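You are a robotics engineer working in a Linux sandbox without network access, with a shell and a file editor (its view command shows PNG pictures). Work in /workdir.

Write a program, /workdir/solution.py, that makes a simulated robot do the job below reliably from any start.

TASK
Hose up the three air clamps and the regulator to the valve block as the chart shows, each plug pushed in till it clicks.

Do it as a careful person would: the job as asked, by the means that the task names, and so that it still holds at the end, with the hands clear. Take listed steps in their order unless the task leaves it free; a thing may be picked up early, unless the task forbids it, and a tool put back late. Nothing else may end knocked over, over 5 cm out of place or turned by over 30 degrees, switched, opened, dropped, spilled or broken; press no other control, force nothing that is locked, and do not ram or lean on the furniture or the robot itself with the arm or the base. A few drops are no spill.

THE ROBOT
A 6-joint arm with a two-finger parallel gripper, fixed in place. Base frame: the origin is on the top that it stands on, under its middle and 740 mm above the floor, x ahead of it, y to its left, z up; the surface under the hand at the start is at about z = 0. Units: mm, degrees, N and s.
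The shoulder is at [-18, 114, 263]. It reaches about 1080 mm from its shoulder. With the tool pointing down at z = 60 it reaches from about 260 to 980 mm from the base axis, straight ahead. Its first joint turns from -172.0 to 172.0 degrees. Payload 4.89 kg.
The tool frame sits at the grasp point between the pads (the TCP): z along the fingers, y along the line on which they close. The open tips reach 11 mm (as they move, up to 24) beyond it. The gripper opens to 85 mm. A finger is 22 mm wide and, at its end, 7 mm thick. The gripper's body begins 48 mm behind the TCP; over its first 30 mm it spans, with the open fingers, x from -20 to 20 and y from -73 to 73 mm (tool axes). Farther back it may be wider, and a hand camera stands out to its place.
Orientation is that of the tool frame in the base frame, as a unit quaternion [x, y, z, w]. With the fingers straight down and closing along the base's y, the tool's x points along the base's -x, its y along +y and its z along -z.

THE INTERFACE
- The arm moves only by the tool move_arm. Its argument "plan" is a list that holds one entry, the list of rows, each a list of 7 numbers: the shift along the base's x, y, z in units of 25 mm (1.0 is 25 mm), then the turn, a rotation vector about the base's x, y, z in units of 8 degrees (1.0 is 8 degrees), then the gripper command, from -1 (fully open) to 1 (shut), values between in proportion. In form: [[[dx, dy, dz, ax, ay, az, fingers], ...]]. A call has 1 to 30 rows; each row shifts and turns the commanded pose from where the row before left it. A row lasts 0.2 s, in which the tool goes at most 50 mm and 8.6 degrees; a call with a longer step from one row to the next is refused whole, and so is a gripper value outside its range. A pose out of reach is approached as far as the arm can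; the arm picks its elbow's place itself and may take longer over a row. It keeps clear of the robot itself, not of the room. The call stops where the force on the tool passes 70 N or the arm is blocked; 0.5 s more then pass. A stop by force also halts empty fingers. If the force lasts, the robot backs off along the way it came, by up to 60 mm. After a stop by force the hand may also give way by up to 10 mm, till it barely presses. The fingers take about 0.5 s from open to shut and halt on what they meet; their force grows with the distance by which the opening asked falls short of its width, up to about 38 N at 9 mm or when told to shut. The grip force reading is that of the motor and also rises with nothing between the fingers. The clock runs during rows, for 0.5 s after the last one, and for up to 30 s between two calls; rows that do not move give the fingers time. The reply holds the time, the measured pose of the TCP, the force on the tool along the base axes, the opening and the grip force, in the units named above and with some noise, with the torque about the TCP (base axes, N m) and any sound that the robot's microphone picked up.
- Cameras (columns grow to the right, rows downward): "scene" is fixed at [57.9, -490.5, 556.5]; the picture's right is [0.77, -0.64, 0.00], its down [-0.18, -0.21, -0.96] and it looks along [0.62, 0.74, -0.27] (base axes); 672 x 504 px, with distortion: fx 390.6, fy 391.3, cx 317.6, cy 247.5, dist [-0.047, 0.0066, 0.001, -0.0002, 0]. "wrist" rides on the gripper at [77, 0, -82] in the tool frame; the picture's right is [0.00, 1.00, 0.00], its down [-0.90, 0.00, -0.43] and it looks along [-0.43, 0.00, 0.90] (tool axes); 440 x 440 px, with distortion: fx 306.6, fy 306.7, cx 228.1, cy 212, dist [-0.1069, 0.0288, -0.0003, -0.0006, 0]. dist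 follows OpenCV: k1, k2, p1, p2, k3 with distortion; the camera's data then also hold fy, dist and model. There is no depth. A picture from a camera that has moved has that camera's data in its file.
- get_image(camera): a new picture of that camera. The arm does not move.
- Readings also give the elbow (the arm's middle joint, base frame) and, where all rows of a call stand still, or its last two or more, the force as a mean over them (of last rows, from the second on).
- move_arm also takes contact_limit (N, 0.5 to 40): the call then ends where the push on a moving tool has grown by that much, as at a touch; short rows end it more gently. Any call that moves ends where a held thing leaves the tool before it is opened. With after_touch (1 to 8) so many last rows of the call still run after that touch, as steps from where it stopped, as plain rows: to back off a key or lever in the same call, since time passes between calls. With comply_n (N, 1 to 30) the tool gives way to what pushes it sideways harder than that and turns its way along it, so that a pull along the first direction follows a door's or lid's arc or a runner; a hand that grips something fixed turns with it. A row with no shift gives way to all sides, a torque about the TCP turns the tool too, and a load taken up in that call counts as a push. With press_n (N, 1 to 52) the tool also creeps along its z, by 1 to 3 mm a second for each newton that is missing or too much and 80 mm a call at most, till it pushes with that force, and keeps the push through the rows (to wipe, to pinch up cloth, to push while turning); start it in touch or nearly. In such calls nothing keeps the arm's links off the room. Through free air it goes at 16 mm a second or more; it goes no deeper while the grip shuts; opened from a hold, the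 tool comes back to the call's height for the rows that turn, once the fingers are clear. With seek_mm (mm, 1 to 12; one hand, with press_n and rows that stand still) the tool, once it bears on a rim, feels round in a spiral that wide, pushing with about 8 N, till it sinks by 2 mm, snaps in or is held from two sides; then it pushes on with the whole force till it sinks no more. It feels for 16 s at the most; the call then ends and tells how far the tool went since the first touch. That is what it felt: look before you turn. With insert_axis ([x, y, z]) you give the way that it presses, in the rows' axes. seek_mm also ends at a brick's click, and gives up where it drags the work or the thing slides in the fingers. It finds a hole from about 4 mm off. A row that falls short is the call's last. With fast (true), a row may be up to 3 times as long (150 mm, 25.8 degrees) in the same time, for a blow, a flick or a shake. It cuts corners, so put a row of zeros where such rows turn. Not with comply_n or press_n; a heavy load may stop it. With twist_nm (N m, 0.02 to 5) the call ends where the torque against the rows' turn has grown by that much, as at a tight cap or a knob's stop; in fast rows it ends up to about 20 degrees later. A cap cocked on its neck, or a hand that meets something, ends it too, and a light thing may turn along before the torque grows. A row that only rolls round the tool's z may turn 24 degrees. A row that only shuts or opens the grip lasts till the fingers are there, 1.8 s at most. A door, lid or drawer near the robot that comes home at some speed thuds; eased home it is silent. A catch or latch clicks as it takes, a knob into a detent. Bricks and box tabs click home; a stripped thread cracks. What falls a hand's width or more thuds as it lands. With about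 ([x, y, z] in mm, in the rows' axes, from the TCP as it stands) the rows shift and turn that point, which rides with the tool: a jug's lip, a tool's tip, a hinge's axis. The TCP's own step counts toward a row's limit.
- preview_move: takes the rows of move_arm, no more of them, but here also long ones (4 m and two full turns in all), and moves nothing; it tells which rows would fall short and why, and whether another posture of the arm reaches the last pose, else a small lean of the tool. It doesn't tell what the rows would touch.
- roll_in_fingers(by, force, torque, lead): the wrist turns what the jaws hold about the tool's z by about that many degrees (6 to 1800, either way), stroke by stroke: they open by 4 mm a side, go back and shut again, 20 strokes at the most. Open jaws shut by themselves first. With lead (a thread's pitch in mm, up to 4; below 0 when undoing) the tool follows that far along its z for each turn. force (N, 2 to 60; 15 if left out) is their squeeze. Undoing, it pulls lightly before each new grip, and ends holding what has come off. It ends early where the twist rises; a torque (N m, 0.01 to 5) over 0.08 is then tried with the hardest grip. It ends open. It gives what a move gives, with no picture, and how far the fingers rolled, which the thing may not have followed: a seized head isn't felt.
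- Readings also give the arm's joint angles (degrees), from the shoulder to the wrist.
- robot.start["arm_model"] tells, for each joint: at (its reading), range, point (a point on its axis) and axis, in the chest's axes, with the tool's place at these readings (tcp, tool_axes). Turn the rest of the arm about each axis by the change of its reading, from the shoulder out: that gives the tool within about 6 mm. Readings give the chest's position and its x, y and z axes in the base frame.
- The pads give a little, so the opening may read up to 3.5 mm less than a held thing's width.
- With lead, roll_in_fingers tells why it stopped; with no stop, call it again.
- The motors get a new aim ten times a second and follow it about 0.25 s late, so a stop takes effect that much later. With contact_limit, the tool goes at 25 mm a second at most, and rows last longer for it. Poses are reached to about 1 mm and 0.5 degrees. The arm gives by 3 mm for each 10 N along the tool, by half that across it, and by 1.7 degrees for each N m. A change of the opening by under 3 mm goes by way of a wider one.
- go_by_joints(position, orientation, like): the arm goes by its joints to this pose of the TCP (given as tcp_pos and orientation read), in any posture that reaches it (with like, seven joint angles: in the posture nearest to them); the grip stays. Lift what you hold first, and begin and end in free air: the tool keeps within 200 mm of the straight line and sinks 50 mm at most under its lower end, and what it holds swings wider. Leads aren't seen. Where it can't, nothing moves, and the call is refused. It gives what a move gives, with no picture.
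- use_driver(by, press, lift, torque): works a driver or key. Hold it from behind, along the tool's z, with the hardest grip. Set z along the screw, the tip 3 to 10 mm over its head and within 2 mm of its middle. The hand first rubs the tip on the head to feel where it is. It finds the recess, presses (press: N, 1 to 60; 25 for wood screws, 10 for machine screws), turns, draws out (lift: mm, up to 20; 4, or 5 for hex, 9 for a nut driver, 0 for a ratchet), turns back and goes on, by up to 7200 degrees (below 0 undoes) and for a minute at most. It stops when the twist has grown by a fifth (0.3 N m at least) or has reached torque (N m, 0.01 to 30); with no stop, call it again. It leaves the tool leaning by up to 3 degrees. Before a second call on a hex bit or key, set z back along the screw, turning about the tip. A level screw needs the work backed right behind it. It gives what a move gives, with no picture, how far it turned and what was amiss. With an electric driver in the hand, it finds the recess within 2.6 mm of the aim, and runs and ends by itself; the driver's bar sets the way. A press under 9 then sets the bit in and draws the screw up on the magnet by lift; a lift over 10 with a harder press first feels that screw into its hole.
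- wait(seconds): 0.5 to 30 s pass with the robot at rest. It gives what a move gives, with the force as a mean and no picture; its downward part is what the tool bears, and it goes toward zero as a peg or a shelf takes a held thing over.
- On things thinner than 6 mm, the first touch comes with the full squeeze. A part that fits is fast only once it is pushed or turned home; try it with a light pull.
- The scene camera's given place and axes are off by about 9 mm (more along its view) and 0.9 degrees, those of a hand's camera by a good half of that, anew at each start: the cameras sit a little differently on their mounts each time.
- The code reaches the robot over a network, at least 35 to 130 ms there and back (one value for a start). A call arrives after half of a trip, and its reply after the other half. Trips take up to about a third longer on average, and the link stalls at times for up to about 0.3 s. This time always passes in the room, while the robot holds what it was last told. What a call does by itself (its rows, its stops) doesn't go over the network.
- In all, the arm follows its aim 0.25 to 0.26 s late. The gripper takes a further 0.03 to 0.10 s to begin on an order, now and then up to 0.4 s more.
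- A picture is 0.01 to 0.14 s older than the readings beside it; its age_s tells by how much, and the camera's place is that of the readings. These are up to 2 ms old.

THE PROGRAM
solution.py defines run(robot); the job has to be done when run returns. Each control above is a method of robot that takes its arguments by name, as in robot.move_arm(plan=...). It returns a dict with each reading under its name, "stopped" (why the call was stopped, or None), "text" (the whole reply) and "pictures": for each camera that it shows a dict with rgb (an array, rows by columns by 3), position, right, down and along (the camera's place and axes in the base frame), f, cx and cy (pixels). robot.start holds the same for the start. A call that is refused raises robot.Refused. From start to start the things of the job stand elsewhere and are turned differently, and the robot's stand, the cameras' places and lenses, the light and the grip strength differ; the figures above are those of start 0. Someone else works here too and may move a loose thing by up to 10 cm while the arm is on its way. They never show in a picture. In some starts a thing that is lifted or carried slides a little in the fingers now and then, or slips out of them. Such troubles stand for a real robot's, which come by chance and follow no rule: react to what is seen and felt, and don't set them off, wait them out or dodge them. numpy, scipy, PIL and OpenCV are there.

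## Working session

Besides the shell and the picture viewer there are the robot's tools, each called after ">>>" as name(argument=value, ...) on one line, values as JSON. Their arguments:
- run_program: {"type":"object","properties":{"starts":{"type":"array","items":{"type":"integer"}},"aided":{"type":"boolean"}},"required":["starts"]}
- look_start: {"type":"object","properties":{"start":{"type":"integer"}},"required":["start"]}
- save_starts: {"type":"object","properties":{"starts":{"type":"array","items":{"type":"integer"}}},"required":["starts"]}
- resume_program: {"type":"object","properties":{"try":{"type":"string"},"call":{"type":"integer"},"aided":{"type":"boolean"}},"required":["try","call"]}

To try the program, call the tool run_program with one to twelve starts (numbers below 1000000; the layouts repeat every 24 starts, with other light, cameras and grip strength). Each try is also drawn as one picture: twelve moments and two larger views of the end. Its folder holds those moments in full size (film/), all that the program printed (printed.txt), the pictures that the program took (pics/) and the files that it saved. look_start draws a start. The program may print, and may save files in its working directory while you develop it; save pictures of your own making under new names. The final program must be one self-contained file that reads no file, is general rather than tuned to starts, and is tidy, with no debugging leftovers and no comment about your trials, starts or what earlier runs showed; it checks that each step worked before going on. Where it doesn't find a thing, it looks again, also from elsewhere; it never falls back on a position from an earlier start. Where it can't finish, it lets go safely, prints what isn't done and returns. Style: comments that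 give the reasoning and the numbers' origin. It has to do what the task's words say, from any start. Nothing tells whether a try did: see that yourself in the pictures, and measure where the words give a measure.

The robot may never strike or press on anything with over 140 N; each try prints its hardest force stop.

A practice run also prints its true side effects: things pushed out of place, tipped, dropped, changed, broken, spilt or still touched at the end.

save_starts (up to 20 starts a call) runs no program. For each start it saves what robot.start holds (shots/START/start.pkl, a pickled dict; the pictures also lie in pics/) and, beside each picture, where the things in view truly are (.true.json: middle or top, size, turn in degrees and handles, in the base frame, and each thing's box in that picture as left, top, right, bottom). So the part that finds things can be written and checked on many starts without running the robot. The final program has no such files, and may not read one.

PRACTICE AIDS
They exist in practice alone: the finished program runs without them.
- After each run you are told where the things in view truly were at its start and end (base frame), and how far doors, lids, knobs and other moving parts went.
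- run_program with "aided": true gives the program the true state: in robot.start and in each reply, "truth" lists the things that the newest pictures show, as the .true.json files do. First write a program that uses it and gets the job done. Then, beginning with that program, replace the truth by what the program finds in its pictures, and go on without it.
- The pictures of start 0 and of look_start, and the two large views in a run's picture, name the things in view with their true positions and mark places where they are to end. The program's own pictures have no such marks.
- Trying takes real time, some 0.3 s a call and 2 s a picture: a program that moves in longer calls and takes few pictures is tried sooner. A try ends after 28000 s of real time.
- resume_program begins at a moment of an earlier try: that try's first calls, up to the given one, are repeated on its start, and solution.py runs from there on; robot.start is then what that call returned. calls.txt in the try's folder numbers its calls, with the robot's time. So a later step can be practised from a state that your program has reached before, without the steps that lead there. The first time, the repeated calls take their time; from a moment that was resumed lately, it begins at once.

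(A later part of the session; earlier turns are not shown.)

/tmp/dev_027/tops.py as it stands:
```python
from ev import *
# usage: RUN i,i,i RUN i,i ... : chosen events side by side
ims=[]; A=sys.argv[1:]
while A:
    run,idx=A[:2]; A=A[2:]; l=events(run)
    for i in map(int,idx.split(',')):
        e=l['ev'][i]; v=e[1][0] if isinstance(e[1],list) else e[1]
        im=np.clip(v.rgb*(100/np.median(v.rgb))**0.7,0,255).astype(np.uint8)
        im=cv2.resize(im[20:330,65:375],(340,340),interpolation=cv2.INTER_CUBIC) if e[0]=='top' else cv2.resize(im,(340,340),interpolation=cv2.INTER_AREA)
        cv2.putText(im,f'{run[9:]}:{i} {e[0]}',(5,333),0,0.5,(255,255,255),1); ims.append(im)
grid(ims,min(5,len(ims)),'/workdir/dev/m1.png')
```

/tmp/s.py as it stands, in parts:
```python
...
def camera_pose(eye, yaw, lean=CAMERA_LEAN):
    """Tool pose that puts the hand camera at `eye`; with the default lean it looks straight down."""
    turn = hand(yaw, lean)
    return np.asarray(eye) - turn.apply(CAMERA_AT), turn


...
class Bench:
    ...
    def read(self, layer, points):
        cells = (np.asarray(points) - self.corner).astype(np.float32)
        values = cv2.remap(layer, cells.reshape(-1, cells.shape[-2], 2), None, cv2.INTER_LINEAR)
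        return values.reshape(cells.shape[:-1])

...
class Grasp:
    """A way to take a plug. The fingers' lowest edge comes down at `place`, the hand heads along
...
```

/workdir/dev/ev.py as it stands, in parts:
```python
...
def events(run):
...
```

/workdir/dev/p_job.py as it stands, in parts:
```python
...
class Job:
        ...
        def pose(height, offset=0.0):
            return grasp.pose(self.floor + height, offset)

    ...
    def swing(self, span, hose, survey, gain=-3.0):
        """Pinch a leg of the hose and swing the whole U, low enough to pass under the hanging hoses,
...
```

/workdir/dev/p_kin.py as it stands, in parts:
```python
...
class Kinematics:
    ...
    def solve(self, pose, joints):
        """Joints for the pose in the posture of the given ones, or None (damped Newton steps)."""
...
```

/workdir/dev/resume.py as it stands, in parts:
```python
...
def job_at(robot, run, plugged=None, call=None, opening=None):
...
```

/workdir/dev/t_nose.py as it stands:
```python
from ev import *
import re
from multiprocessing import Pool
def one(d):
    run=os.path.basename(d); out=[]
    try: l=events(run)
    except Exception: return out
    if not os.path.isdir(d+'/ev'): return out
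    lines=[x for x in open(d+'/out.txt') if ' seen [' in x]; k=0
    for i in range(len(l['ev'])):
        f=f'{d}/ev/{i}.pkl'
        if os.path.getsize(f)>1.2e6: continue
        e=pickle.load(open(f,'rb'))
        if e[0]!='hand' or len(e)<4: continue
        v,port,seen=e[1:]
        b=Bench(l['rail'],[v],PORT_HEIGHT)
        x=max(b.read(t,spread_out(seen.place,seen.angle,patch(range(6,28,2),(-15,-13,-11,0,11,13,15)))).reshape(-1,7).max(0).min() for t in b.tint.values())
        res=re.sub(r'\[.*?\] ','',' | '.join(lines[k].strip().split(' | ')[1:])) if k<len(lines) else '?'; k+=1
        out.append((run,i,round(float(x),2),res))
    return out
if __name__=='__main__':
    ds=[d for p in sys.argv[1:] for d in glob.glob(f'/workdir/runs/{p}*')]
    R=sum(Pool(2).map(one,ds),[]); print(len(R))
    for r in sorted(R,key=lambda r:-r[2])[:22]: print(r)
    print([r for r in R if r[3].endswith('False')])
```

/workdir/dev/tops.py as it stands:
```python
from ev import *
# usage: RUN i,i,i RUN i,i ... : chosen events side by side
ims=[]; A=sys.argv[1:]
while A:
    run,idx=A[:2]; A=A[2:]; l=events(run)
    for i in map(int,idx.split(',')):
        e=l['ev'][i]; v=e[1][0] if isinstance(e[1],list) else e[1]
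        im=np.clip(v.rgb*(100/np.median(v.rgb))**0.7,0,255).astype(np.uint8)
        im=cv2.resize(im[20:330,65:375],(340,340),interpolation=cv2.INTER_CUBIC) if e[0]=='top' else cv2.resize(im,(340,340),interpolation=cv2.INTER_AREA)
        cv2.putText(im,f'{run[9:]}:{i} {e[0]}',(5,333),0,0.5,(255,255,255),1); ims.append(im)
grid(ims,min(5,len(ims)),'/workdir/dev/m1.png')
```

View /workdir/dev/m1.png

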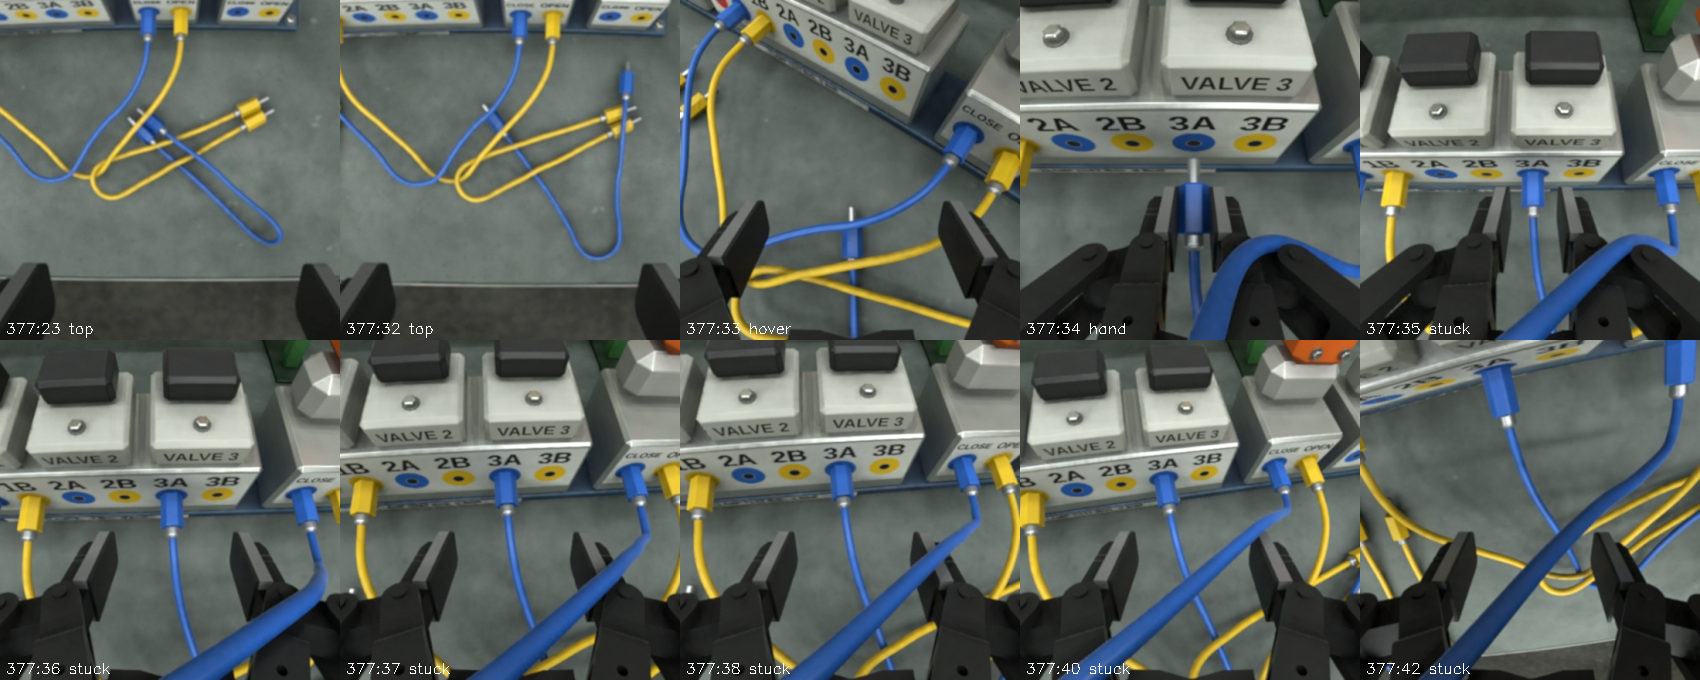

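```bash
cd /workdir/dev; python3 t_nose.py 035 | tail -1 | cut -c1-600; grep -c "" ../runs/035_start352/out.txt; python3 brief.py 035_start352 | cut -c1-260 | sed 's/options.*pick/pick/' | cut -c1-190
```

```text
[('035_start353', 30, 0.0, 'False | False on False home False'), ('035_start353', 64, 0.0, 'False | False | False'), ('035_start353', 154, 0.0, 'False | False | False'), ('035_start347', 39, 0.0, 'False | False | False'), ('035_start352', 123, 0.01, 'False | False | False'), ('035_start352', 147, 0.0, 'False | False | False')]
274
== 035_start352

#0 s421 hose [y(438,-108,-6), y(485,-113,-5)] 2; 
#1 s320 hose [b(340,-78,-31), b(319,-71,-8)]X0 3 pick b(340,-80,-32) [body! a8 l45 o23 c12.4] h-0.6 f1 w17.2 move lay [ 236. -198.] 9 12.1; 
#3 s277 hose [b(234,-196,12), b(288,-182,7)] 4 pick b(288,-182,8) [body a-6 l45 o30 c4.0] h0.4 f1 w17.2 move lay [ 384. -198.] -14 1.0; 
#5 s302 hose [b(258,-188,11), b(382,-195,-18)] 4; 
#6 s-187 hose [r(-236,-112,17), r(-191,-98,17)] 1; 
#7 s-86 hose [b(-52,-164,4), b(-8,-161,5)] 2; 
#8 s16 hose [y(13,-97,-8), y(-17,-100,22)]X0 2 pick y(14,-97,-8) [body a8 l45 o28 c6.2] h0.7 f1 w17.3 move lay [-75. -89.] 13 2.2; 
#10 s-13 hose [y(-74,-90,12), y(-12,-79,11)] 3; #11 1A b(101,-77,-31); 
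#14 s146 mate (b(146,-52,-32), 55, 7) 128; 
#15 s218 hose [y(206,-163,36), y(186,-184,58)]X0 3 wedge 1.9 f1 wedge -0.2 f4 pick y(206,-163,34) [body! a-6 l45 o23 c5.0] h1.0 f0 w17.1 stopped [ 210. -167. 22.] [ 1. -0. 1.]; 
#17 s246 hose [y(204,-164,34), y(184,-186,60)]X0 3 wedge 1.6 f1 wedge -0.0 f5 pick y(204,-164,34) [body! a-6 l45 o23 c4.6] h0.1 f1 w17.2 1B r0 OK; 
#20 s182 mate (y(165,-42,-25), 23, 9) 94 pick y(166,-43,-25) [body a-6 l45 o26 c1.3] h0.8 f1 w16.5 stopped [165. -49. 20.] [ 1. -0. 0.]; #22 ORANGE OPEN y(168,-42,-28); 
#25 s146 mate (b(138,-28,-23), 43, 8) 115 pick b(138,-29,-23) [body a-5 l45 y10 r0 o35 x[-8. -8.] c0.7] h1.4 f3 w16.9 ORANGE CLOSE r0 BAD lay [ 202. -100.] -51 1.2; #28 ORANGE CLOSE b(204,-9
#31 s320 hose [b(310,-195,-113), b(302,-218,-114)] 2 legs 40.0 12.0 pick b(302,-218,-114) [tube a-76 l10 y6 r0.0 o26 c10.9] h0.6 f1 w5.0 move; 
#33 s192 hose [b(338,-264,-68)] 2; 
#34 s232 hose [b(337,-264,-69)] 2 pick b(337,-264,-68) [body a-6 l45 o30 c4.0] h0.4 f1 w16.0 move lay [ 361. -136.] -29 1.5; 
#36 s212 hose [b(347,-152,-26)] 3; 
#37 s159 hose [b(348,-152,-26)] 3 pick b(347,-153,-25) [body a-6 l45 o30 c4.0] h1.0 f1 w16.7 move lay [396. -80.] -17 1.0; 
#39 s266 hose [b(385,-166,-37)] 2 pick b(385,-166,-36) [body a-6 l45 o30 c0.0] h1.1 f1 w15.2 3A r0 False| True; 
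#43 s290 mate (b(242,-346,-147|0.73), 42, 22) 100 pick b(244,-349,-146) [body a-5 l45 y30 r0 o42 c6.2] h-0.9 f1 w0.0 MISS ; 
#46 s230 mate (b(237,-346,-144|0.79), 47, 20) 107 pick b(236,-349,-146) [body a-5 l45 y30 r0 o42 c10.2] h0.8 f1 w0.0 MISS ; 
#49 s350 mate (b(224,-348,-148|0.77), 23, 23) 80 pick b(223,-350,-151) [body a-7 l35 y30 r0 o42 c11.1] h0.7 f1 w0.0 MISS ; 
#52 s290 mate (b(217,-348,-151|0.78), 41, 21) 100 pick b(219,-350,-149) [body a-5 l45 y30 r0 o42 c14.2] h0.1 f1 w0.0 MISS ; 
#55 s230 mate (b(212,-347,-147|0.79), 46, 19) 107 pick b(211,-350,-151) [body a-5 l45 y30 r0 o42 c14.2] h0.9 f1 w0.0 MISS ; 
#58 s350 mate (b(203,-348,-152|0.76), 23, 23) 80 pick b(202,-350,-154) [body a1 l45 y30 r-6 o42 c16.9] h0.5 f1 w0.2 MISS move; 
#61 s290 mate (b(202,-348,-153|0.76), 41, 21) 100 pick b(202,-350,-153) [body a-7 l35 y30 r0 o42 c17.1] h1.0 f1 w0.0 MISS ; 
#64 s230 mate (b(201,-348,-150|0.79), 46, 18) 108 pick b(200,-350,-152) [body a5 l35 y30 r0 o42 c20.5] h0.5 f0 w0.0 MISS move; 
#67 s350 mate (b(200,-348,-152|0.77), 22, 22) 80 pick b(199,-350,-154) [body a1 l45 y30 r-6 o42 c24.9] h1.1 f1 w0.0 MISS move; 
#70 s421 hose [y(438,-108,-7), y(485,-112,-7)] 1 pick y(440,-108,-4) [body a-5 l45 y-10 r0 o35 e[-1. -4.] c1.9] h1.6 f1 w17.6 SHED! True 3B r0 BAD lay [ 414. -100.] 5 0.3; 
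#74 s432 hose [y(410,-88,4)] 2; 
#75 s472 hose [y(410,-88,1)] 2 pick y(414,-92,-14,z14) [body a-11 l45 y10 r0 o35 z7 c5.3] h4.1 f2 w17.7 move lay [402. -48.] 1 4.9; 
#77 s452 hose [y(406,-34,9)] 2; 
#78 s399 hose [y(407,-35,8)] 2 pick y(401,-40,7,z14) [body a-5 l45 y-10 r0 o35 z7 c4.7] h7.0 f0 w17.7 move lay [367. -83.] 14 11.8; 
#80 s480 hose [y(364,-75,3,z19)] 2 pick y(363,-76,4) [body a-5 l45 y-10 r0 o35 c0.7] h3.1 f1 w18.0 move lay [356. -51.] 3 4.9; 
#82 s452 hose [y(361,-44,-7)] 2 pick y(356,-49,-8) [body a-5 l45 y10 r0 o35 x[-4. 0.] c0.7] h0.9 f1 w17.2 SHED! True 3B r0 BAD lay [425. -52.] -14 7.1; 
#86 s432 hose [y(434,-47,-11)] 2 pick y(426,-51,1) [body a-5 l45 y-10 r0 o35 c0.7] h1.2 f0 w17.2 SHED! True 3B r0 BAD lay [330. -87.] 12 9.4; 
#90 s472 hose [y(335,-82,-6)] 2 pick y(331,-85,3) [body a-6 l45 o30 e[ 0. -4.] x[ 0. -8.] c1.2] h30.4 f3 w0.0 MISS move; 
#93 s452 hose [y(335,-82,-4)] 2 pick y(331,-85,4) [body a-5 l45 y10 r0 o35 e[ 1. -4.] x[ 5. -16.] c3.9] h30.1 f2 w0.0 MISS move; 
#96 s336 hose [y(336,-84,-6)] 2 pick y(331,-86,4) [body! a-6 l45 o23 e[ 0. -4.] x[ 0. -8.] c5.5] h30.6 f2 w0.2 MISS move; 
#99 s480 hose [y(335,-84,-4)] 2 pick y(331,-86,5) [body a-6 l45 o30 e[ 0. -4.] x[ 4. -4.] c7.2] h30.5 f2 w0.0 MISS move; 
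#102 s452 hose [y(335,-83,-3)] 2 pick y(331,-86,5) [body! a-6 l45 o23 e[ 0. -4.] x[ 0. -8.] c9.3] h30.2 f3 w0.1 MISS move; 
#105 s432 hose [y(336,-84,-4)] 2 pick y(330,-87,-6) [body a-5 l45 y-10 r0 o35 e[-1. -4.] x[ 3. -16.] c7.9] h30.3 f2 w0.1 MISS move; 
#108 s472 hose [y(330,-85,7)] 2 pick y(332,-88,-5) [body! a-6 l45 o23 e[-4. 0.] c9.9] h30.4 f5 w0.0 MISS move; 
#111 s452 hose [y(334,-86,-2)] 2 pick y(332,-88,6) [body a-5 l45 y10 r0 o35 e[ 1. -4.] c11.9] h30.6 f3 w0.1 MISS move; 
#114 s399 hose [y(336,-86,-2)] 2 pick y(336,-86,-2) [tube a-95 l35 y11 r0.0 o26 c12.0] h1.0 f1 w4.9 move lay [480. -54.] -19 6.8; 
#116 s480 hose [y(308,-71,27), y(471,-48,-14)] 2 swing 8 -5 0.0 1.1 1.5 pick y(471,-48,-14) [tube a-166 l10 y14 r0.0 o26 c4.2] h1.1 f1 w5.3 move; 
#117 s404 hose [y(312,-52,16), y(453,-60,-20)] 2 legs 4.0 4.0 pick y(313,-52,14) [body a-6 l45 o30 e[-4. -1.] c1.2] h12.7 f11 w33.2 MISS move stopped [310. -68. 27.] [-1. 2. 2.] stopped [302
#120 s357 hose [y(319,-49,12), y(453,-60,-20)] 2 swing -4 10 0.0 1.5 1.2 pick y(453,-60,-20) [tube a-166 l10 y9 r0.0 o26 c4.1] h1.1 f1 w5.4 move; 
#121 s398 hose [y(330,-62,22), y(448,-44,-5)] 2 legs 3.0 3.0 pick y(331,-62,23) [body a-6 l45 o30 e[ 5. -2.] x[13. 2.] c1.3] h0.9 f1 w17.0 SHED! True 3B r0 False| True; 
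#126 s326 mate (y(364,-78,-44), 7, 7) 80 pick y(365,-80,-46) [body a-6 l45 o30 c0.0] h0.6 f1 w17.2 WHITE OPEN r0 False| True; #130 2B y(-12,-79,10); 
#133 s34 mate (y(-24,-95,52), 16, 16) 80 pick y(-24,-96,52) [body a-6 l45 o30 c0.0] h0.8 f0 w17.3 carry stopped row 10: the held thing left the tool; the command [ -20. -100. 62.]; 
#136 s94 mate (y(-6,-79,46), 12, 12) 80 pick y(-5,-80,46) [body a-6 l45 o30 c0.0] h1.7 f2 w17.2 GREEN OPEN r0 False| False| False lay [-14. -87.] 47 1.0; 
#142 s-26 mate (y(-16,-85,49), 11, 11) 80 wedge 0.4 f4 wedge 0.2 f4 pick y(-15,-86,47) [body! a-6 l45 o23 c4.1] h1.1 f0 w17.6 carry stopped row 10: the held thing left the tool; the command 
#145 s34 mate (y(-7,-84,44), 10, 10) 80 pick y(-6,-85,44) [body a-5 l45 y-10 r0 o35 c2.7] h0.9 f0 w17.1 GREEN OPEN r0 False| False on [ 0.8 12.5 2.6] False home True; 
#149 s-86 hose [b(-52,-164,4), b(-10,-162,8)] 1 legs 4.0 4.0 pick b(-9,-161,8) [body a-6 l45 o30 e[-3. -4.] x[-19. -12.] c1.3] h1.2 f1 w17.2 2A r0 False| False| False on [-0.1 11.9 0.9] Fals
#154 s-2 mate (b(-56,-124,62), 37, 17) 100 pick b(-55,-125,62) [body a-6 l45 o30 e[ 4. -2.] c1.2] h0.5 f4 w17.0 GREEN CLOSE r0 False| True; 
#158 s-187 hose [r(-236,-112,18), r(-191,-98,18)] 1 pick r(-191,-98,18) [body a-6 l45 o30 c0.0] h1.0 f1 w17.7 P r0 False| True; 
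#162 s-110 mate (r(-171,-106,57), 11, 11) 80 pick r(-170,-106,56) [body a-6 l45 o30 c0.0] h1.0 f1 w17.2 REGULATOR OUT r0 False| False| False lay [-171. -106.] 53 0.6; 
#168 s-50 mate (r(-171,-104,56), 11, 11) 80 pick r(-169,-105,56) [body a-5 l45 y-10 r0 o35 c2.7] h0.6 f1 w17.0 REGULATOR OUT r0 False| True; 
#172 s360 reseat 11 1.5 True ['snap', 'snap'] 14; 
#173 s360; 
#174 s150; 
#175 s-80; 
#176 s290 mate (b(196,-347,-153|0.79), 25, 25) 80 pick b(196,-347,-153|0.79) [tube a-168 l35 y34 r0.0 o26 z13 e[-2. -3.] x[0. 0.] c18.1] h12.6 f1 w5.4 move lay 
#178 s230 mate (b(287,-242,-116), 22, 22) 80 pick b(287,-241,-116) [body a-5 l45 y10 r0 o35 c0.7] h0.6 f0 w16.5 WHITE CLOSE r0 False| False on [-0.5 9.4 2.1] False home True; 
#182 s360; 
#183 s150; 
#184 s-80 All 7 hoses are connected as the chart shows, and every plug has clicked. RESULT 14 3304.2 ['thud'] ; 
```

```bash
cd /workdir/dev; python3 tops.py 035_start352 43,44,45,72,74,76,83,85,91,92,138,139,141,164,166; grep -h "False | .*False | .*False$" ../runs/035*/out.txt | cut -c1-170
```

```text
  WHITE OPEN r0 seen [-2.8 5.5] -4 s0.96 f28.2 | [-2.1  1.2 -0.7] False | [-3.   2.   4.1] False | [0.6 2.2 6.3] False
  GREEN OPEN r0 seen [-2.5 -2.0] 1 s0.99 f27.2 | [-0.8  3.  -0.5] False | [-0.1  4.5 -0.5] False | [-0.4  3.6  0.7] False
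  REGULATOR OUT r0 seen [-1.2 -1.5] 4 s0.93 f26.3 | [-0.1  1.9 -0.8] False | [ 0.1  2.  -0.1] False | [ 0.1  3.7 -0.3] False
  WHITE OPEN r0 seen [-2.8 3.0] -4 s0.94 f27.9 | [-4.1 -0.4 -0.6] False | [-6.3 -0.2 -0.3] False | [-1.  -0.1  7.1] False
  WHITE OPEN r0 seen [-1.5 -7.0] 0 s1.00 f27.8 | [-1.7  2.  -1.1] False | [-2.   2.1  5.2] False | [-2.5  1.9  5.5] False
```

View /workdir/dev/m1.png

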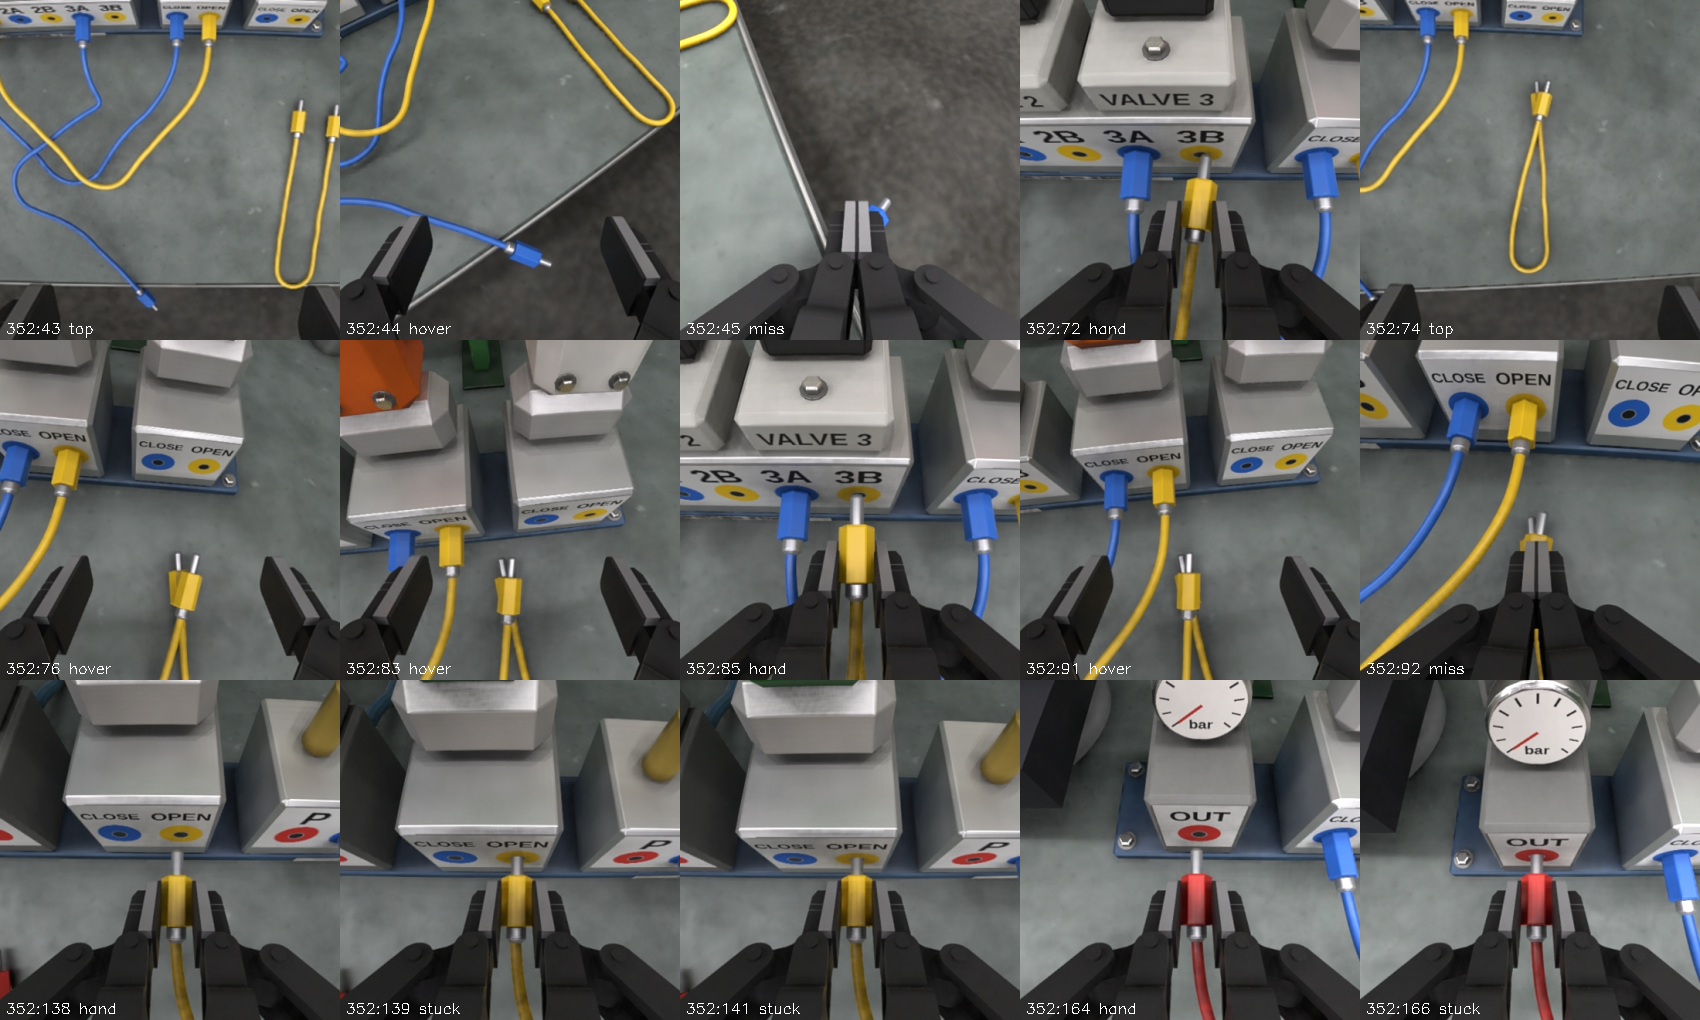

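```bash
cd /workdir/dev; cat > t_early.py <<'E'
import re,glob,collections
D=collections.defaultdict(list)
for f in sorted(glob.glob('/workdir/runs/0*/out.txt')):
    run,st=re.search(r'(\d+)_start(\d+)',f).groups()
    if int(run)<26: continue
    t=open(f).read(); m=re.search(r'RESULT (\d+) (\d+)',t)
    early=t.split(' seen [')[0]
    lays=[round(float(x)) for x in re.findall(r'lay \[.*?\] -?\d+ (\S+)',early)]
    D[int(st)%24].append(f"{run[1:]}:{'S'*early.count('  swing')}{lays if lays else ''}{int(m.group(2))//100 if m else '?'}{'' if m and m.group(1)=='14' else 'X'}".replace(' ',''))
for k in sorted(D): print(k,*D[k])
E
python3 t_early.py; python3 tops.py 035_start376 1,3,5,15,19,23,26 035_start353 0,1,10,12,15,19,23,26
```

```text
0 27:[15,1,3,4,3,1,1]13 28:[15,1,2,9]24 30:SSS?X 31:S[17,13,1,2,2]13 31:S[17,14,1,1,2]13 32:S[17,15,1,1,2]13 34:S[17,13,1,2,2]14 35:S[17,12,1,2,2]14
1 30:SSSSSSSSSS?X 32:[2]14
2 27:[1]11 32:[1]14
3 27:[4,1]12 30:SSSSSSSS?X 32:[4,2]13
4 27:11 32:17 34:14 35:14
5 26:?X 32:[0]11
6 33:11
7 28:13 33:10
8 27:[1,4,2]12 28:[1,4,2]14 30:SSS?X 31:[1,4,2]13 33:[1,4,2]14 34:[1,4,2]14 35:[1,5,2]18
9 28:10 33:10
10 33:[1]17 34:[1]12
11 27:14 28:27X 30:SSSS?X 31:S12 31:S17 32:S13 34:S17 35:S15
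12 27:25 28:12 30:?X 31:24X 32:13 34:18 35:12
13 26:?X 33:14
14 27:10 28:12 31:17 32:15 34:32X 35:14 35:13
15 28:[0]12 30:SSSS?X 32:[2]13
16 28:[11,1,1]25 30:SSSSSSS?X 31:[2]11X 31:[12,1,2]14X 32:[12,2,2]12 34:[12,1,2]29 34:[12,1,2]?X 35:[12,1,2]33 35:[12,2,2]15
17 27:[2,1]34X 28:25 30:SSSSSS?X 31:S6X 31:S7X 32:S?X 33:S17 34:S15 35:S34 35:S7X
18 33:[1,2,1]11
19 27:9 33:10
20 33:12
21 28:10 30:SSSSSS?X 33:10
22 27:[1]20X 28:[1]13 30:SSSSSSSSS?X 31:[3]13 33:[3]14 34:[3]13 35:[3]13
23 27:[2,2]10 30:SSSS?X 34:[3]12
```

View /workdir/dev/m1.png

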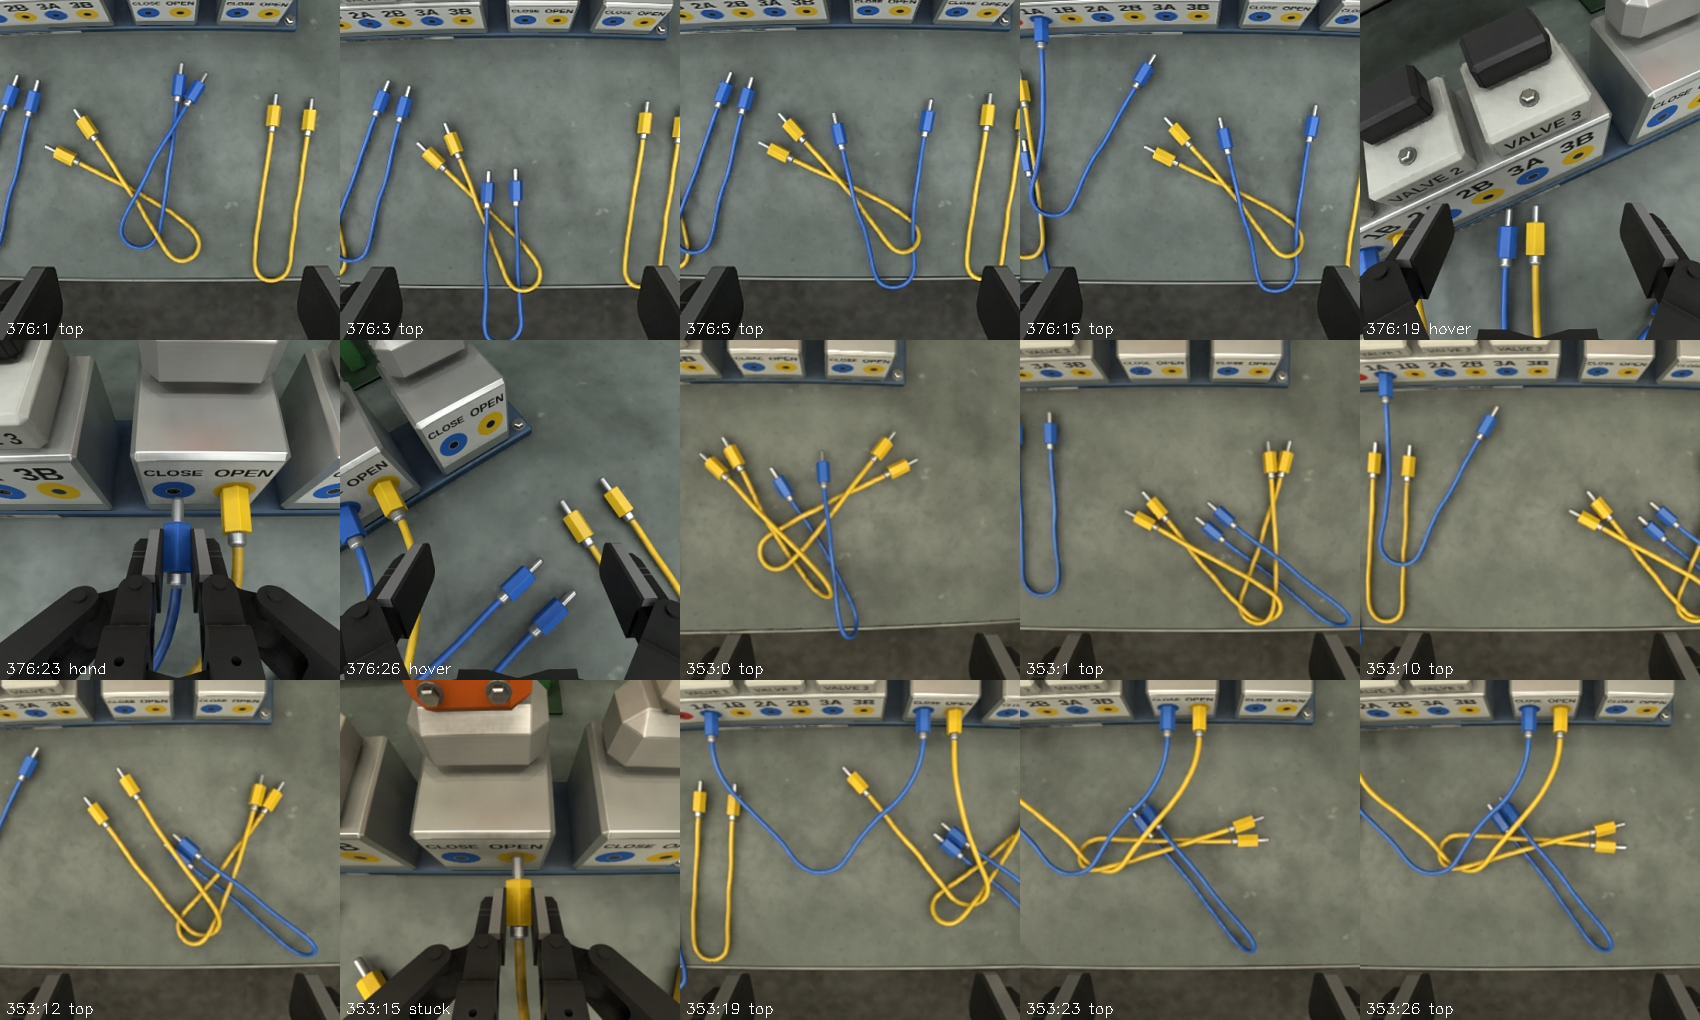

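```bash
cd /workdir/dev; cat > t_linked.py <<'E'
import re,glob
for f in sorted(glob.glob('/workdir/runs/03[1-9]*/out.txt')):
    t=open(f).read(); B=re.split(r'\n(?=#)',t)
    for b,c in zip(B,B[1:]):
        m=re.search(r'legs (\S+) (\S+)',b)
        if m and max(map(float,m.groups()))>30 and '  swing' in b:
            h=lambda x:(re.search(r'hose (.*)',x) or [0,'-'])[1]
            print(f[14:26],b.split()[0],re.sub(r'\|....','',h(b)),m.groups(),re.search(r'  swing.*',b)[0],re.search(r'pick \S+ \[(\S+ \S+)',b)[1],'->',re.sub(r'\|....','',h(c)),(re.search(r'legs .*',c) or [''])[0])
E
python3 t_linked.py | cut -c1-220; python3 brief.py 035_start376:24-45 035_start353:19-70| sed 's/options.*pick/pick/' | cut -c1-220
```

```text
031_start227 #29 [y(412,-32,-44), y(426,-43,-40)] 2 ('8.0', '43.0')   swing -43 0 0.0 17.2 0.0 tube a-69 -> [y(366,-32,-9), y(435,-55,-28)] 1 legs 44.0 4.0
031_start251 #29 [y(405,-27,-44), y(421,-36,-39)] 1 ('7.0', '41.0')   swing -39 0 0.0 13.3 0.7 tube a-145 -> [y(406,-30,-38), y(426,-44,-29)] 2 legs 13.0 10.0
032_start266 #51 [r(8,-168,-68), r(13,-182,-61)] 1 ('12.0', '38.0')   swing -66 -45 30.0 8.5 6.9 tube a-166 -> [r(-11,-176,-44)] 1 
032_start275 #27 [y(415,-32,-44), y(426,-42,-38)] 1 ('6.0', '41.0')   swing -43 0 0.0 17.5 0.1 tube a-68 -> [y(358,-33,5), y(448,-55,-26)] 1 legs 44.0 3.0
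032_start278 #31 [b(323,-25,-44), b(338,-39,-7)] 1 ('40.0', '59.0')   swing -36 -5 0.0 20.1 1.0 tube a-120 -> [b(328,-21,-47), b(344,-30,0)] 2 legs 40.0 55.0
032_start278 #33 [b(328,-21,-47), b(344,-30,0)] 2 ('40.0', '55.0')   swing -35 0 0.0 18.0 0.7 tube a-115 -> [b(374,-58,-163), b(365,-30,-25)]X0 1 legs 47.0 10.0
032_start281 #33 [b(202,-92,0), b(163,-85,50)]X0 2 ('59.0', '59.0')   swing 35 10 100.0 22.7 9.8 tube a-185 -> [b(167,-132,41), b(205,-110,36,z19)] 2 legs 17.0 54.0
032_start281 #36 [b(167,-132,41), b(205,-110,36,z19)] 2 ('17.0', '54.0')   swing 37 25 30.0 12.8 7.2 tube a-164 -> [b(178,-144,18)] 2 
032_start281 #39 [b(224,-121,-53), b(176,-144,19)]X1 1 ('59.0', '59.0')   swing 1 30 30.0 8.5 4.7 tube a-114 -> [b(176,-144,29)] 2 
032_start281 #80 [y(164,-285,146), y(148,-278,154)] 3 ('6.0', '44.0')   swing 149 60 0.0 28.6 10.7 tube a-105 -> [y(104,-241,134)] 2 
033_start305 #42 [y(372,-204,-106), y(369,-182,-90)]X0 2 ('59.0', '25.0')   swing -103 0 0.0 27.4 3.5 tube a-137 -> [y(323,-82,-40), y(310,-115,154)] 2 legs 40.0 42.0
033_start305 #44 [y(323,-82,-40), y(310,-115,154)] 2 ('40.0', '42.0')   swing -37 20 100.0 18.3 5.8 tube a-171 -> [y(326,-235,-61), y(212,-147,28,z19)]X1 2 legs 21.0 10.0
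034_start296 #52 [b(-55,-130,72), b(-55,-110,85)] 1 ('23.0', '36.0')   swing 80 0 0.0 31.8 0.7 tube a-168 -> [b(-100,-149,32), b(110,-138,-38,z19)] 1 legs 3.0 10.0
034_start300 #29 [b(230,-104,-2), b(249,-104,11)] 1 ('5.0', '47.0')   swing 0 15 30.0 5.5 3.5 tube a-177 -> [b(228,-134,24,z19)] 1 
034_start304 #26 [b(306,-199,-116), b(296,-220,-115)] 2 ('43.0', '14.0')   swing -112 0 0.0 29.2 4.3 tube a-75 -> [b(280,-281,-145)] 3 
035_start344 #64 [b(-48,-114,70), b(-43,-96,81)] 1 ('10.0', '32.0')   swing 74 0 0.0 32.1 1.0 tube a-166 -> [b(-77,-201,56), b(107,-113,-1,z19)] 1 legs 5.0 18.0
035_start352 #31 [b(310,-195,-113), b(302,-218,-114)] 2 ('40.0', '12.0')   swing -111 0 0.0 28.5 4.1 tube a-76 -> [b(338,-264,-68)] 2 
035_start353 #26 [b(246,-126,36), b(259,-115,32)] 1 ('5.0', '45.0')   swing 38 20 30.0 6.9 3.0 tube a-167 -> [b(260,-149,13), b(275,-137,26,z19)] 1 legs 5.0 45.0
035_start353 #32 [b(249,-52,-36), b(186,-34,2)]X1 1 ('5.0', '33.0')   swing -19 15 100.0 34.0 7.4 tube a-197 -> [b(192,-151,9)] 2 
035_start377 #26 [b(273,-130,44), b(285,-115,53)] 1 ('4.0', '39.0')   swing 49 10 0.0 8.5 4.2 tube a-167 -> [b(272,-122,8), b(301,-110,16)] 1 legs 4.0 12.0
== 035_start376

#25 s320 hose [b(370,-117,-82), b(375,-154,-83)] 3 legs 36.0 20.0 level h8.1 w15.6 pick b(367,-118,-82) [body a-6 l45 o30 z7 c0.0] h2.1 f1 w14.7 3A r0 False| True; 
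#29 s290 mate (b(323,-109,-62), 30, 10) 100 pick b(321,-110,-63) [body a-6 l45 o30 e[-4. -2.] c1.2] h1.2 f1 w16.6 WHITE CLOSE r0 BAD lay [331. -85.] -45 2.4; 
#32 s230 mate (b(314,-65,-34|0.82), 43, 11) 111 pick b(314,-66,-34) [body a-6 l45 o30 z7 e[ 7. -5.] c1.4] h15.3 f5 w0.0 MISS move; 
#35 s350 mate (b(306,-65,-34|0.80), 10, 10) 80 pick b(306,-66,-34) [body a-5 l45 y10 r0 o35 e[ 9. -9.] c5.3] h0.4 f3 w0.0 MISS ; 
#38 s290 mate (b(288,-67,-34|0.84), 31, 11) 100 pick b(288,-68,-30) [body a-5 l45 y-10 r0 o35 e[ 8. -22.] x[ 16. -26.] c10.4] h1.6 f5 w0.1 MISS ; 
#41 s230 mate (b(282,-71,-29|0.85), 39, 9) 110 pick b(282,-72,-31) [body a-6 l45 o30 e[ 6. -22.] x[ 10. -30.] c10.1] h-0.2 f4 w0.0 MISS ; 
#44 s350 mate (b(280,-62,-32|0.85), 10, 10) 80 pick b(280,-62,-29) [body! a-6 l45 o23 e[-17. 10.] x[-25. 10.] c14.6] h0.7 f3 w0.2 MISS ; 
== 035_start353

#19 s211 mate (y(208,-76,41), 38, 8) (y(454,-86,-28), 66, 24) (y(470,-98,-47), 53, 12) (y(440,-120,155|0.69), 64, 34) 106 pick y(208,-76,43) [body a-6 l45 o30 c0.0] h1.0 f1 w15.3 1B r0 False| True; 
#23 s320 hose [b(248,-131,36|0.74), b(255,-117,40,z19|0.85)] 1 legs 6.0 46.0 pick b(256,-116,39,z21|0.78) [body! a-6 l45 o23 z13 e[-3. -3.] c14.8] h16.3 f1 w0.1 MISS move; 
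#26 s296 hose [b(246,-126,36|0.69), b(259,-115,32|0.80)] 1 legs 5.0 45.0 pick b(246,-126,36|0.69) [tube a-167 l10 y-2 r0.0 o26 e[ 2. -3.] x[0. 0.] c5.6] h1.2 f1 w5.1 move; 
#28 s335 hose [b(260,-149,13|0.69), b(275,-137,26,z19)] 1 legs 5.0 45.0 pick b(278,-136,19) [body! a-6 l45 o23 z7 e[ 5. -3.] x[ 21. -15.] c11.5] h0.7 f1 w17.0 3A r0 False| False on [-0.2 ; 
#32 s304 hose [b(249,-52,-36), b(186,-34,2)]X1 1 legs 5.0 33.0 pick b(249,-52,-36) [tube a-197 l10 y7 r0.0 o26 c6.4] h1.2 f1 w5.2 move; 
#34 s132 hose [b(192,-151,9|0.81)] 2; 
#35 s238 hose [b(186,-151,8|0.83)] 2 pick b(188,-151,21,z21) [body! a-12 l45 o23 z13 c21.1] h13.8 f2 w4.3 MISS move; 
#38 s185 hose [b(188,-145,14)] 2; 
#39 s165 hose [b(188,-144,15)] 2 pick b(188,-144,15) [tube a-72 l10 y1 r0.0 o26 z21 c15.4] h19.4 f1 w4.5 move lay [356. -80.] -13 2.6; 
#41 s205 hose [b(206,-148,51|0.76), b(330,-77,10)] 3 legs 5.0 26.0 pick b(206,-148,51|0.76) [tube a-166 l10 y-16 r0.0 o26 c4.4] h1.4 f0 w5.2 move; 
#43 s319 hose [b(214,-164,40), b(329,-114,10)] 1 legs 4.0 13.0 pick b(214,-164,40) [tube a-166 l10 y-12 r0.0 o26 c4.3] h1.2 f1 w4.8 move; 
#45 s193 hose [b(335,-150,2)] 2 pick b(334,-150,0) [body a-6 l45 o30 c0.0] h0.3 f0 w17.2 3A r0 False on [-0.6 12.6 -0.4] False home True; 
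#48 s290 mate (b(37,-198,92), 10, 10) 80 pick b(41,-198,90) [body a-6 l45 o30 c0.0] h0.8 f0 w15.3 WHITE CLOSE r0 OK; 
#51 s421 hose [y(368,-196,-106), y(369,-176,-90)]X1 1 legs 7.0 29.0 no swing None pick y(367,-176,-90,z14) [stem a16 l0 o21 z7 c13.0] h7.9 f1 w7.0 move lay [ 401. -192.] -58 10.7; 
#53 s249 hose [y(388,-189,-99), y(392,-169,-87)]X1 4 legs 42.0 11.0 wedge 7.8 f5 wedge 7.8 f4 pick y(387,-190,-98) [body! a-6 l45 o23 c10.9] h14.8 f1 w0.0 MISS move; 
#56 s310 hose [y(387,-194,-100), y(392,-162,-85)]X1 4 legs 46.0 34.0 pick y(390,-162,-84) [body a-6 l45 o26 c5.3] h0.9 f1 w17.0 move lay [ 440. -194.] -55 11.8; 
#58 s289 hose [y(426,-197,-100), y(422,-162,-74)]X0 4 legs 19.0 13.0 swing -86 -10 0.0 12.2 2.9 pick y(422,-162,-74) [tube a-166 l10 y-1 r0.0 o26 c5.1] h1.4 f1 w5.1 move; 
#59 s271 hose [y(223,-153,-15), y(342,-238,-46)] 2 legs 10.0 2.0 pick y(343,-238,-46) [body a-6 l45 o30 c4.0] h0.8 f1 w17.4 move lay [ 390. -144.] -26 2.2; 
#61 s286 hose [y(204,-155,28), y(390,-142,-18)] 3 legs 13.0 5.0 wedge 7.3 f2 wedge 2.2 f2 pick y(205,-155,31) [body! a-6 l45 o23 e[ 2. -3.] c9.4] h1.4 f1 w15.2 SHED! True 3B r0 False on [-0.5 12. -0.2] False home True; 
#65 s326 mate (y(259,-35,-2|0.83), 29, 6) 102 pick y(259,-36,0) [body a-6 l45 o30 slant e[ 0. -24.] c12.2] h7.8 f7 w15.0 move lay [315. -51.] -28 11.2 stopped [268. -60. 26.] [-4. 2. 1.] stopped [257. -71. 19.] [-3. 3. 2
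#67 s266 mate (y(266,-37,-8), 13, 8) 85 pick y(266,-37,-8) [tube a-176 l10 y-4 r0.0 o26 c14.2] h1.2 f1 w4.7 move lay [ 386. -109.] -53 5.8 stopped [ 233. -274. 20.] [-0. 4. -1.]; 
#69 s386 mate (y(256,-76,-20|0.72), 8, 8) 80 pick y(256,-76,-20|0.72) [tube a-145 l35 y15 r0.0 o26 c13.7] h1.0 f1 w4.9 move lay [ 416. -148.] -66 8.5 stopped [ 211. -295. 20.] [1. 4. 0.] stopped [ 216. -316. 44.] [-0. 4.
```

```bash
cd /workdir/dev; cat > t_w2.py <<'E'
from ev import *
import types, resume
for run,i in [('034_start304',26),('035_start352',31),('035_start353',51)]:
    l=events(run); robot=types.SimpleNamespace(start=dict(l['start']))
    job=resume.job_at(robot,run,plugged=l['ev'][i][2]); arm=job.arm
    print(run,job.rail.yaw,job.rail.origin)
    e=l['ev'][i+1]; plug=e[3]; print(plug)
    j0=np.array(arm.reply['joint angles'],float)[arm.kinematics.real]
    j0=arm.kinematics.solve(camera_pose(job.rail.at(*plug.place,215),job.rail.yaw-35,35),j0); print(j0.round())
    for ang in (-60,-80,-100,-116,-130,60,100,130):
        print(ang,*[None if (j:=arm.kinematics.solve(Grasp(job.rail,plug,'body',0,plug.place,ang,lean,30).pose(0),j0)) is None else j.round() for lean in (45,10)])
E
python3 t_w2.py; cat p_kin.py
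```

```text
034_start304 179.98322559232673 [158.3 393.2  -0.9]
b(304,-198,-115|1.00)
[ 45.  48.  79. 119.  56.  77.]
-60 [ 43.  55.  93. 161.  46. 108.] [ 54.  53.  80. 137.  81. 115.]
-80 [ 45.  56. 100. 185.  55. 135.] [ 55.  52.  82. 141.  83. 135.]
-100 [ 50.  57. 103. 200.  69. 157.] [ 56.  52.  83. 144.  86. 156.]
-116 [ 54.  57. 103. 205.  83. 173.] [ 56.  52.  83. 145.  89. 172.]
-130 None None
60 None [ 57.  57.  66. 113.  91.  -3.]
100 None [ 58.  57.  68. 117.  97. -41.]
130 [ 69.  70.  45.  90. 128. -52.] [ 59.  55.  71. 124.  99. -70.]
035_start352 179.94747098970393 [157.8 391.9   0.1]
b(310,-195,-112|1.00)
[ 45.  48.  78. 120.  56.  78.]
-60 [ 43.  55.  93. 161.  46. 108.] [ 55.  53.  80. 137.  81. 115.]
-80 [ 46.  56.  99. 185.  55. 135.] [ 55.  52.  81. 141.  83. 136.]
-100 [ 50.  57. 102. 200.  69. 158.] [ 56.  52.  82. 144.  86. 156.]
-116 [ 55.  57. 102. 204.  84. 174.] [ 57.  52.  82. 145.  89. 173.]
-130 None None
60 None [ 57.  57.  66. 113.  90.  -3.]
100 None [ 59.  57.  67. 116.  97. -41.]
130 [ 69.  71.  44.  89. 128. -52.] [ 60.  56.  71. 123.  99. -70.]
035_start353 89.9619372685307 [442.8 -60.1  -0.8]
y(367,-176,-90,z14|0.96)
[-39.  50.  76. 123.  55.  85.]
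-60 [-40.  57.  90. 166.  48. 117.] [-30.  55.  74. 135.  81. 121.]
-80 [-37.  58.  96. 188.  59. 143.] [-29.  55.  76. 139.  84. 141.]
-100 [-32.  58.  98. 199.  74. 164.] [-28.  55.  77. 141.  87. 162.]
-116 None None
-130 None None
60 None [-27.  60.  59. 109.  90.   3.]
100 None [-26.  60.  60. 112.  96. -35.]
130 [-16.  80.  24.  75. 126. -47.] [-25.  59.  64. 118.  99. -65.]
from p_base import *  #DEV


class Kinematics:
    """The arm's joints for a tool pose, to tell in advance how far it has to stretch."""

    def __init__(self, start):
        model = start["arm_model"]
        self.real = [i for i, axis in enumerate(model["axis"]) if np.any(axis)]
        self.rest, self.range, self.points, self.axes = (
            np.array(model[key], float)[self.real] for key in ("at", "range", "point", "axis"))
        chest = np.array(start["chest position"], float)
        self.points += chest
        self.tcp, self.tool = model["tcp"] + chest, np.array(model["tool_axes"], float).T

    def chain(self, joints):
        """Points on the joints' axes, the axes, and the tool's place and axes."""
        turn, shift, points, axes = np.eye(3), np.zeros(3), [], []
        for point, axis, angle in zip(self.points, self.axes, np.radians(joints - self.rest)):
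            points.append(turn @ point + shift)
            axes.append(turn @ axis)
            step = cv2.Rodrigues(axes[-1] * angle)[0]
            turn, shift = step @ turn, step @ (shift - points[-1]) + points[-1]
        return np.array(points), np.array(axes), turn @ self.tcp + shift, turn @ self.tool

    def solve(self, pose, joints):
        """Joints for the pose in the posture of the given ones, or None (damped Newton steps)."""
        wanted = pose[1].as_matrix()
        for _ in range(60):
            points, axes, tcp, tool = self.chain(joints)
            miss = np.r_[(pose[0] - tcp) / 300, cv2.Rodrigues(wanted @ tool.T)[0].ravel()]
            if np.linalg.norm(miss) < 1e-3:
                return joints
            jacobian = np.c_[np.cross(axes, tcp - points) / 300, axes].T
            step = np.degrees(jacobian.T @ np.linalg.solve(jacobian @ jacobian.T + 2e-3 * np.eye(6), miss))
            joints = np.clip(joints + step / max(1, abs(step).max() / 20), *self.range.T)
        return None
```

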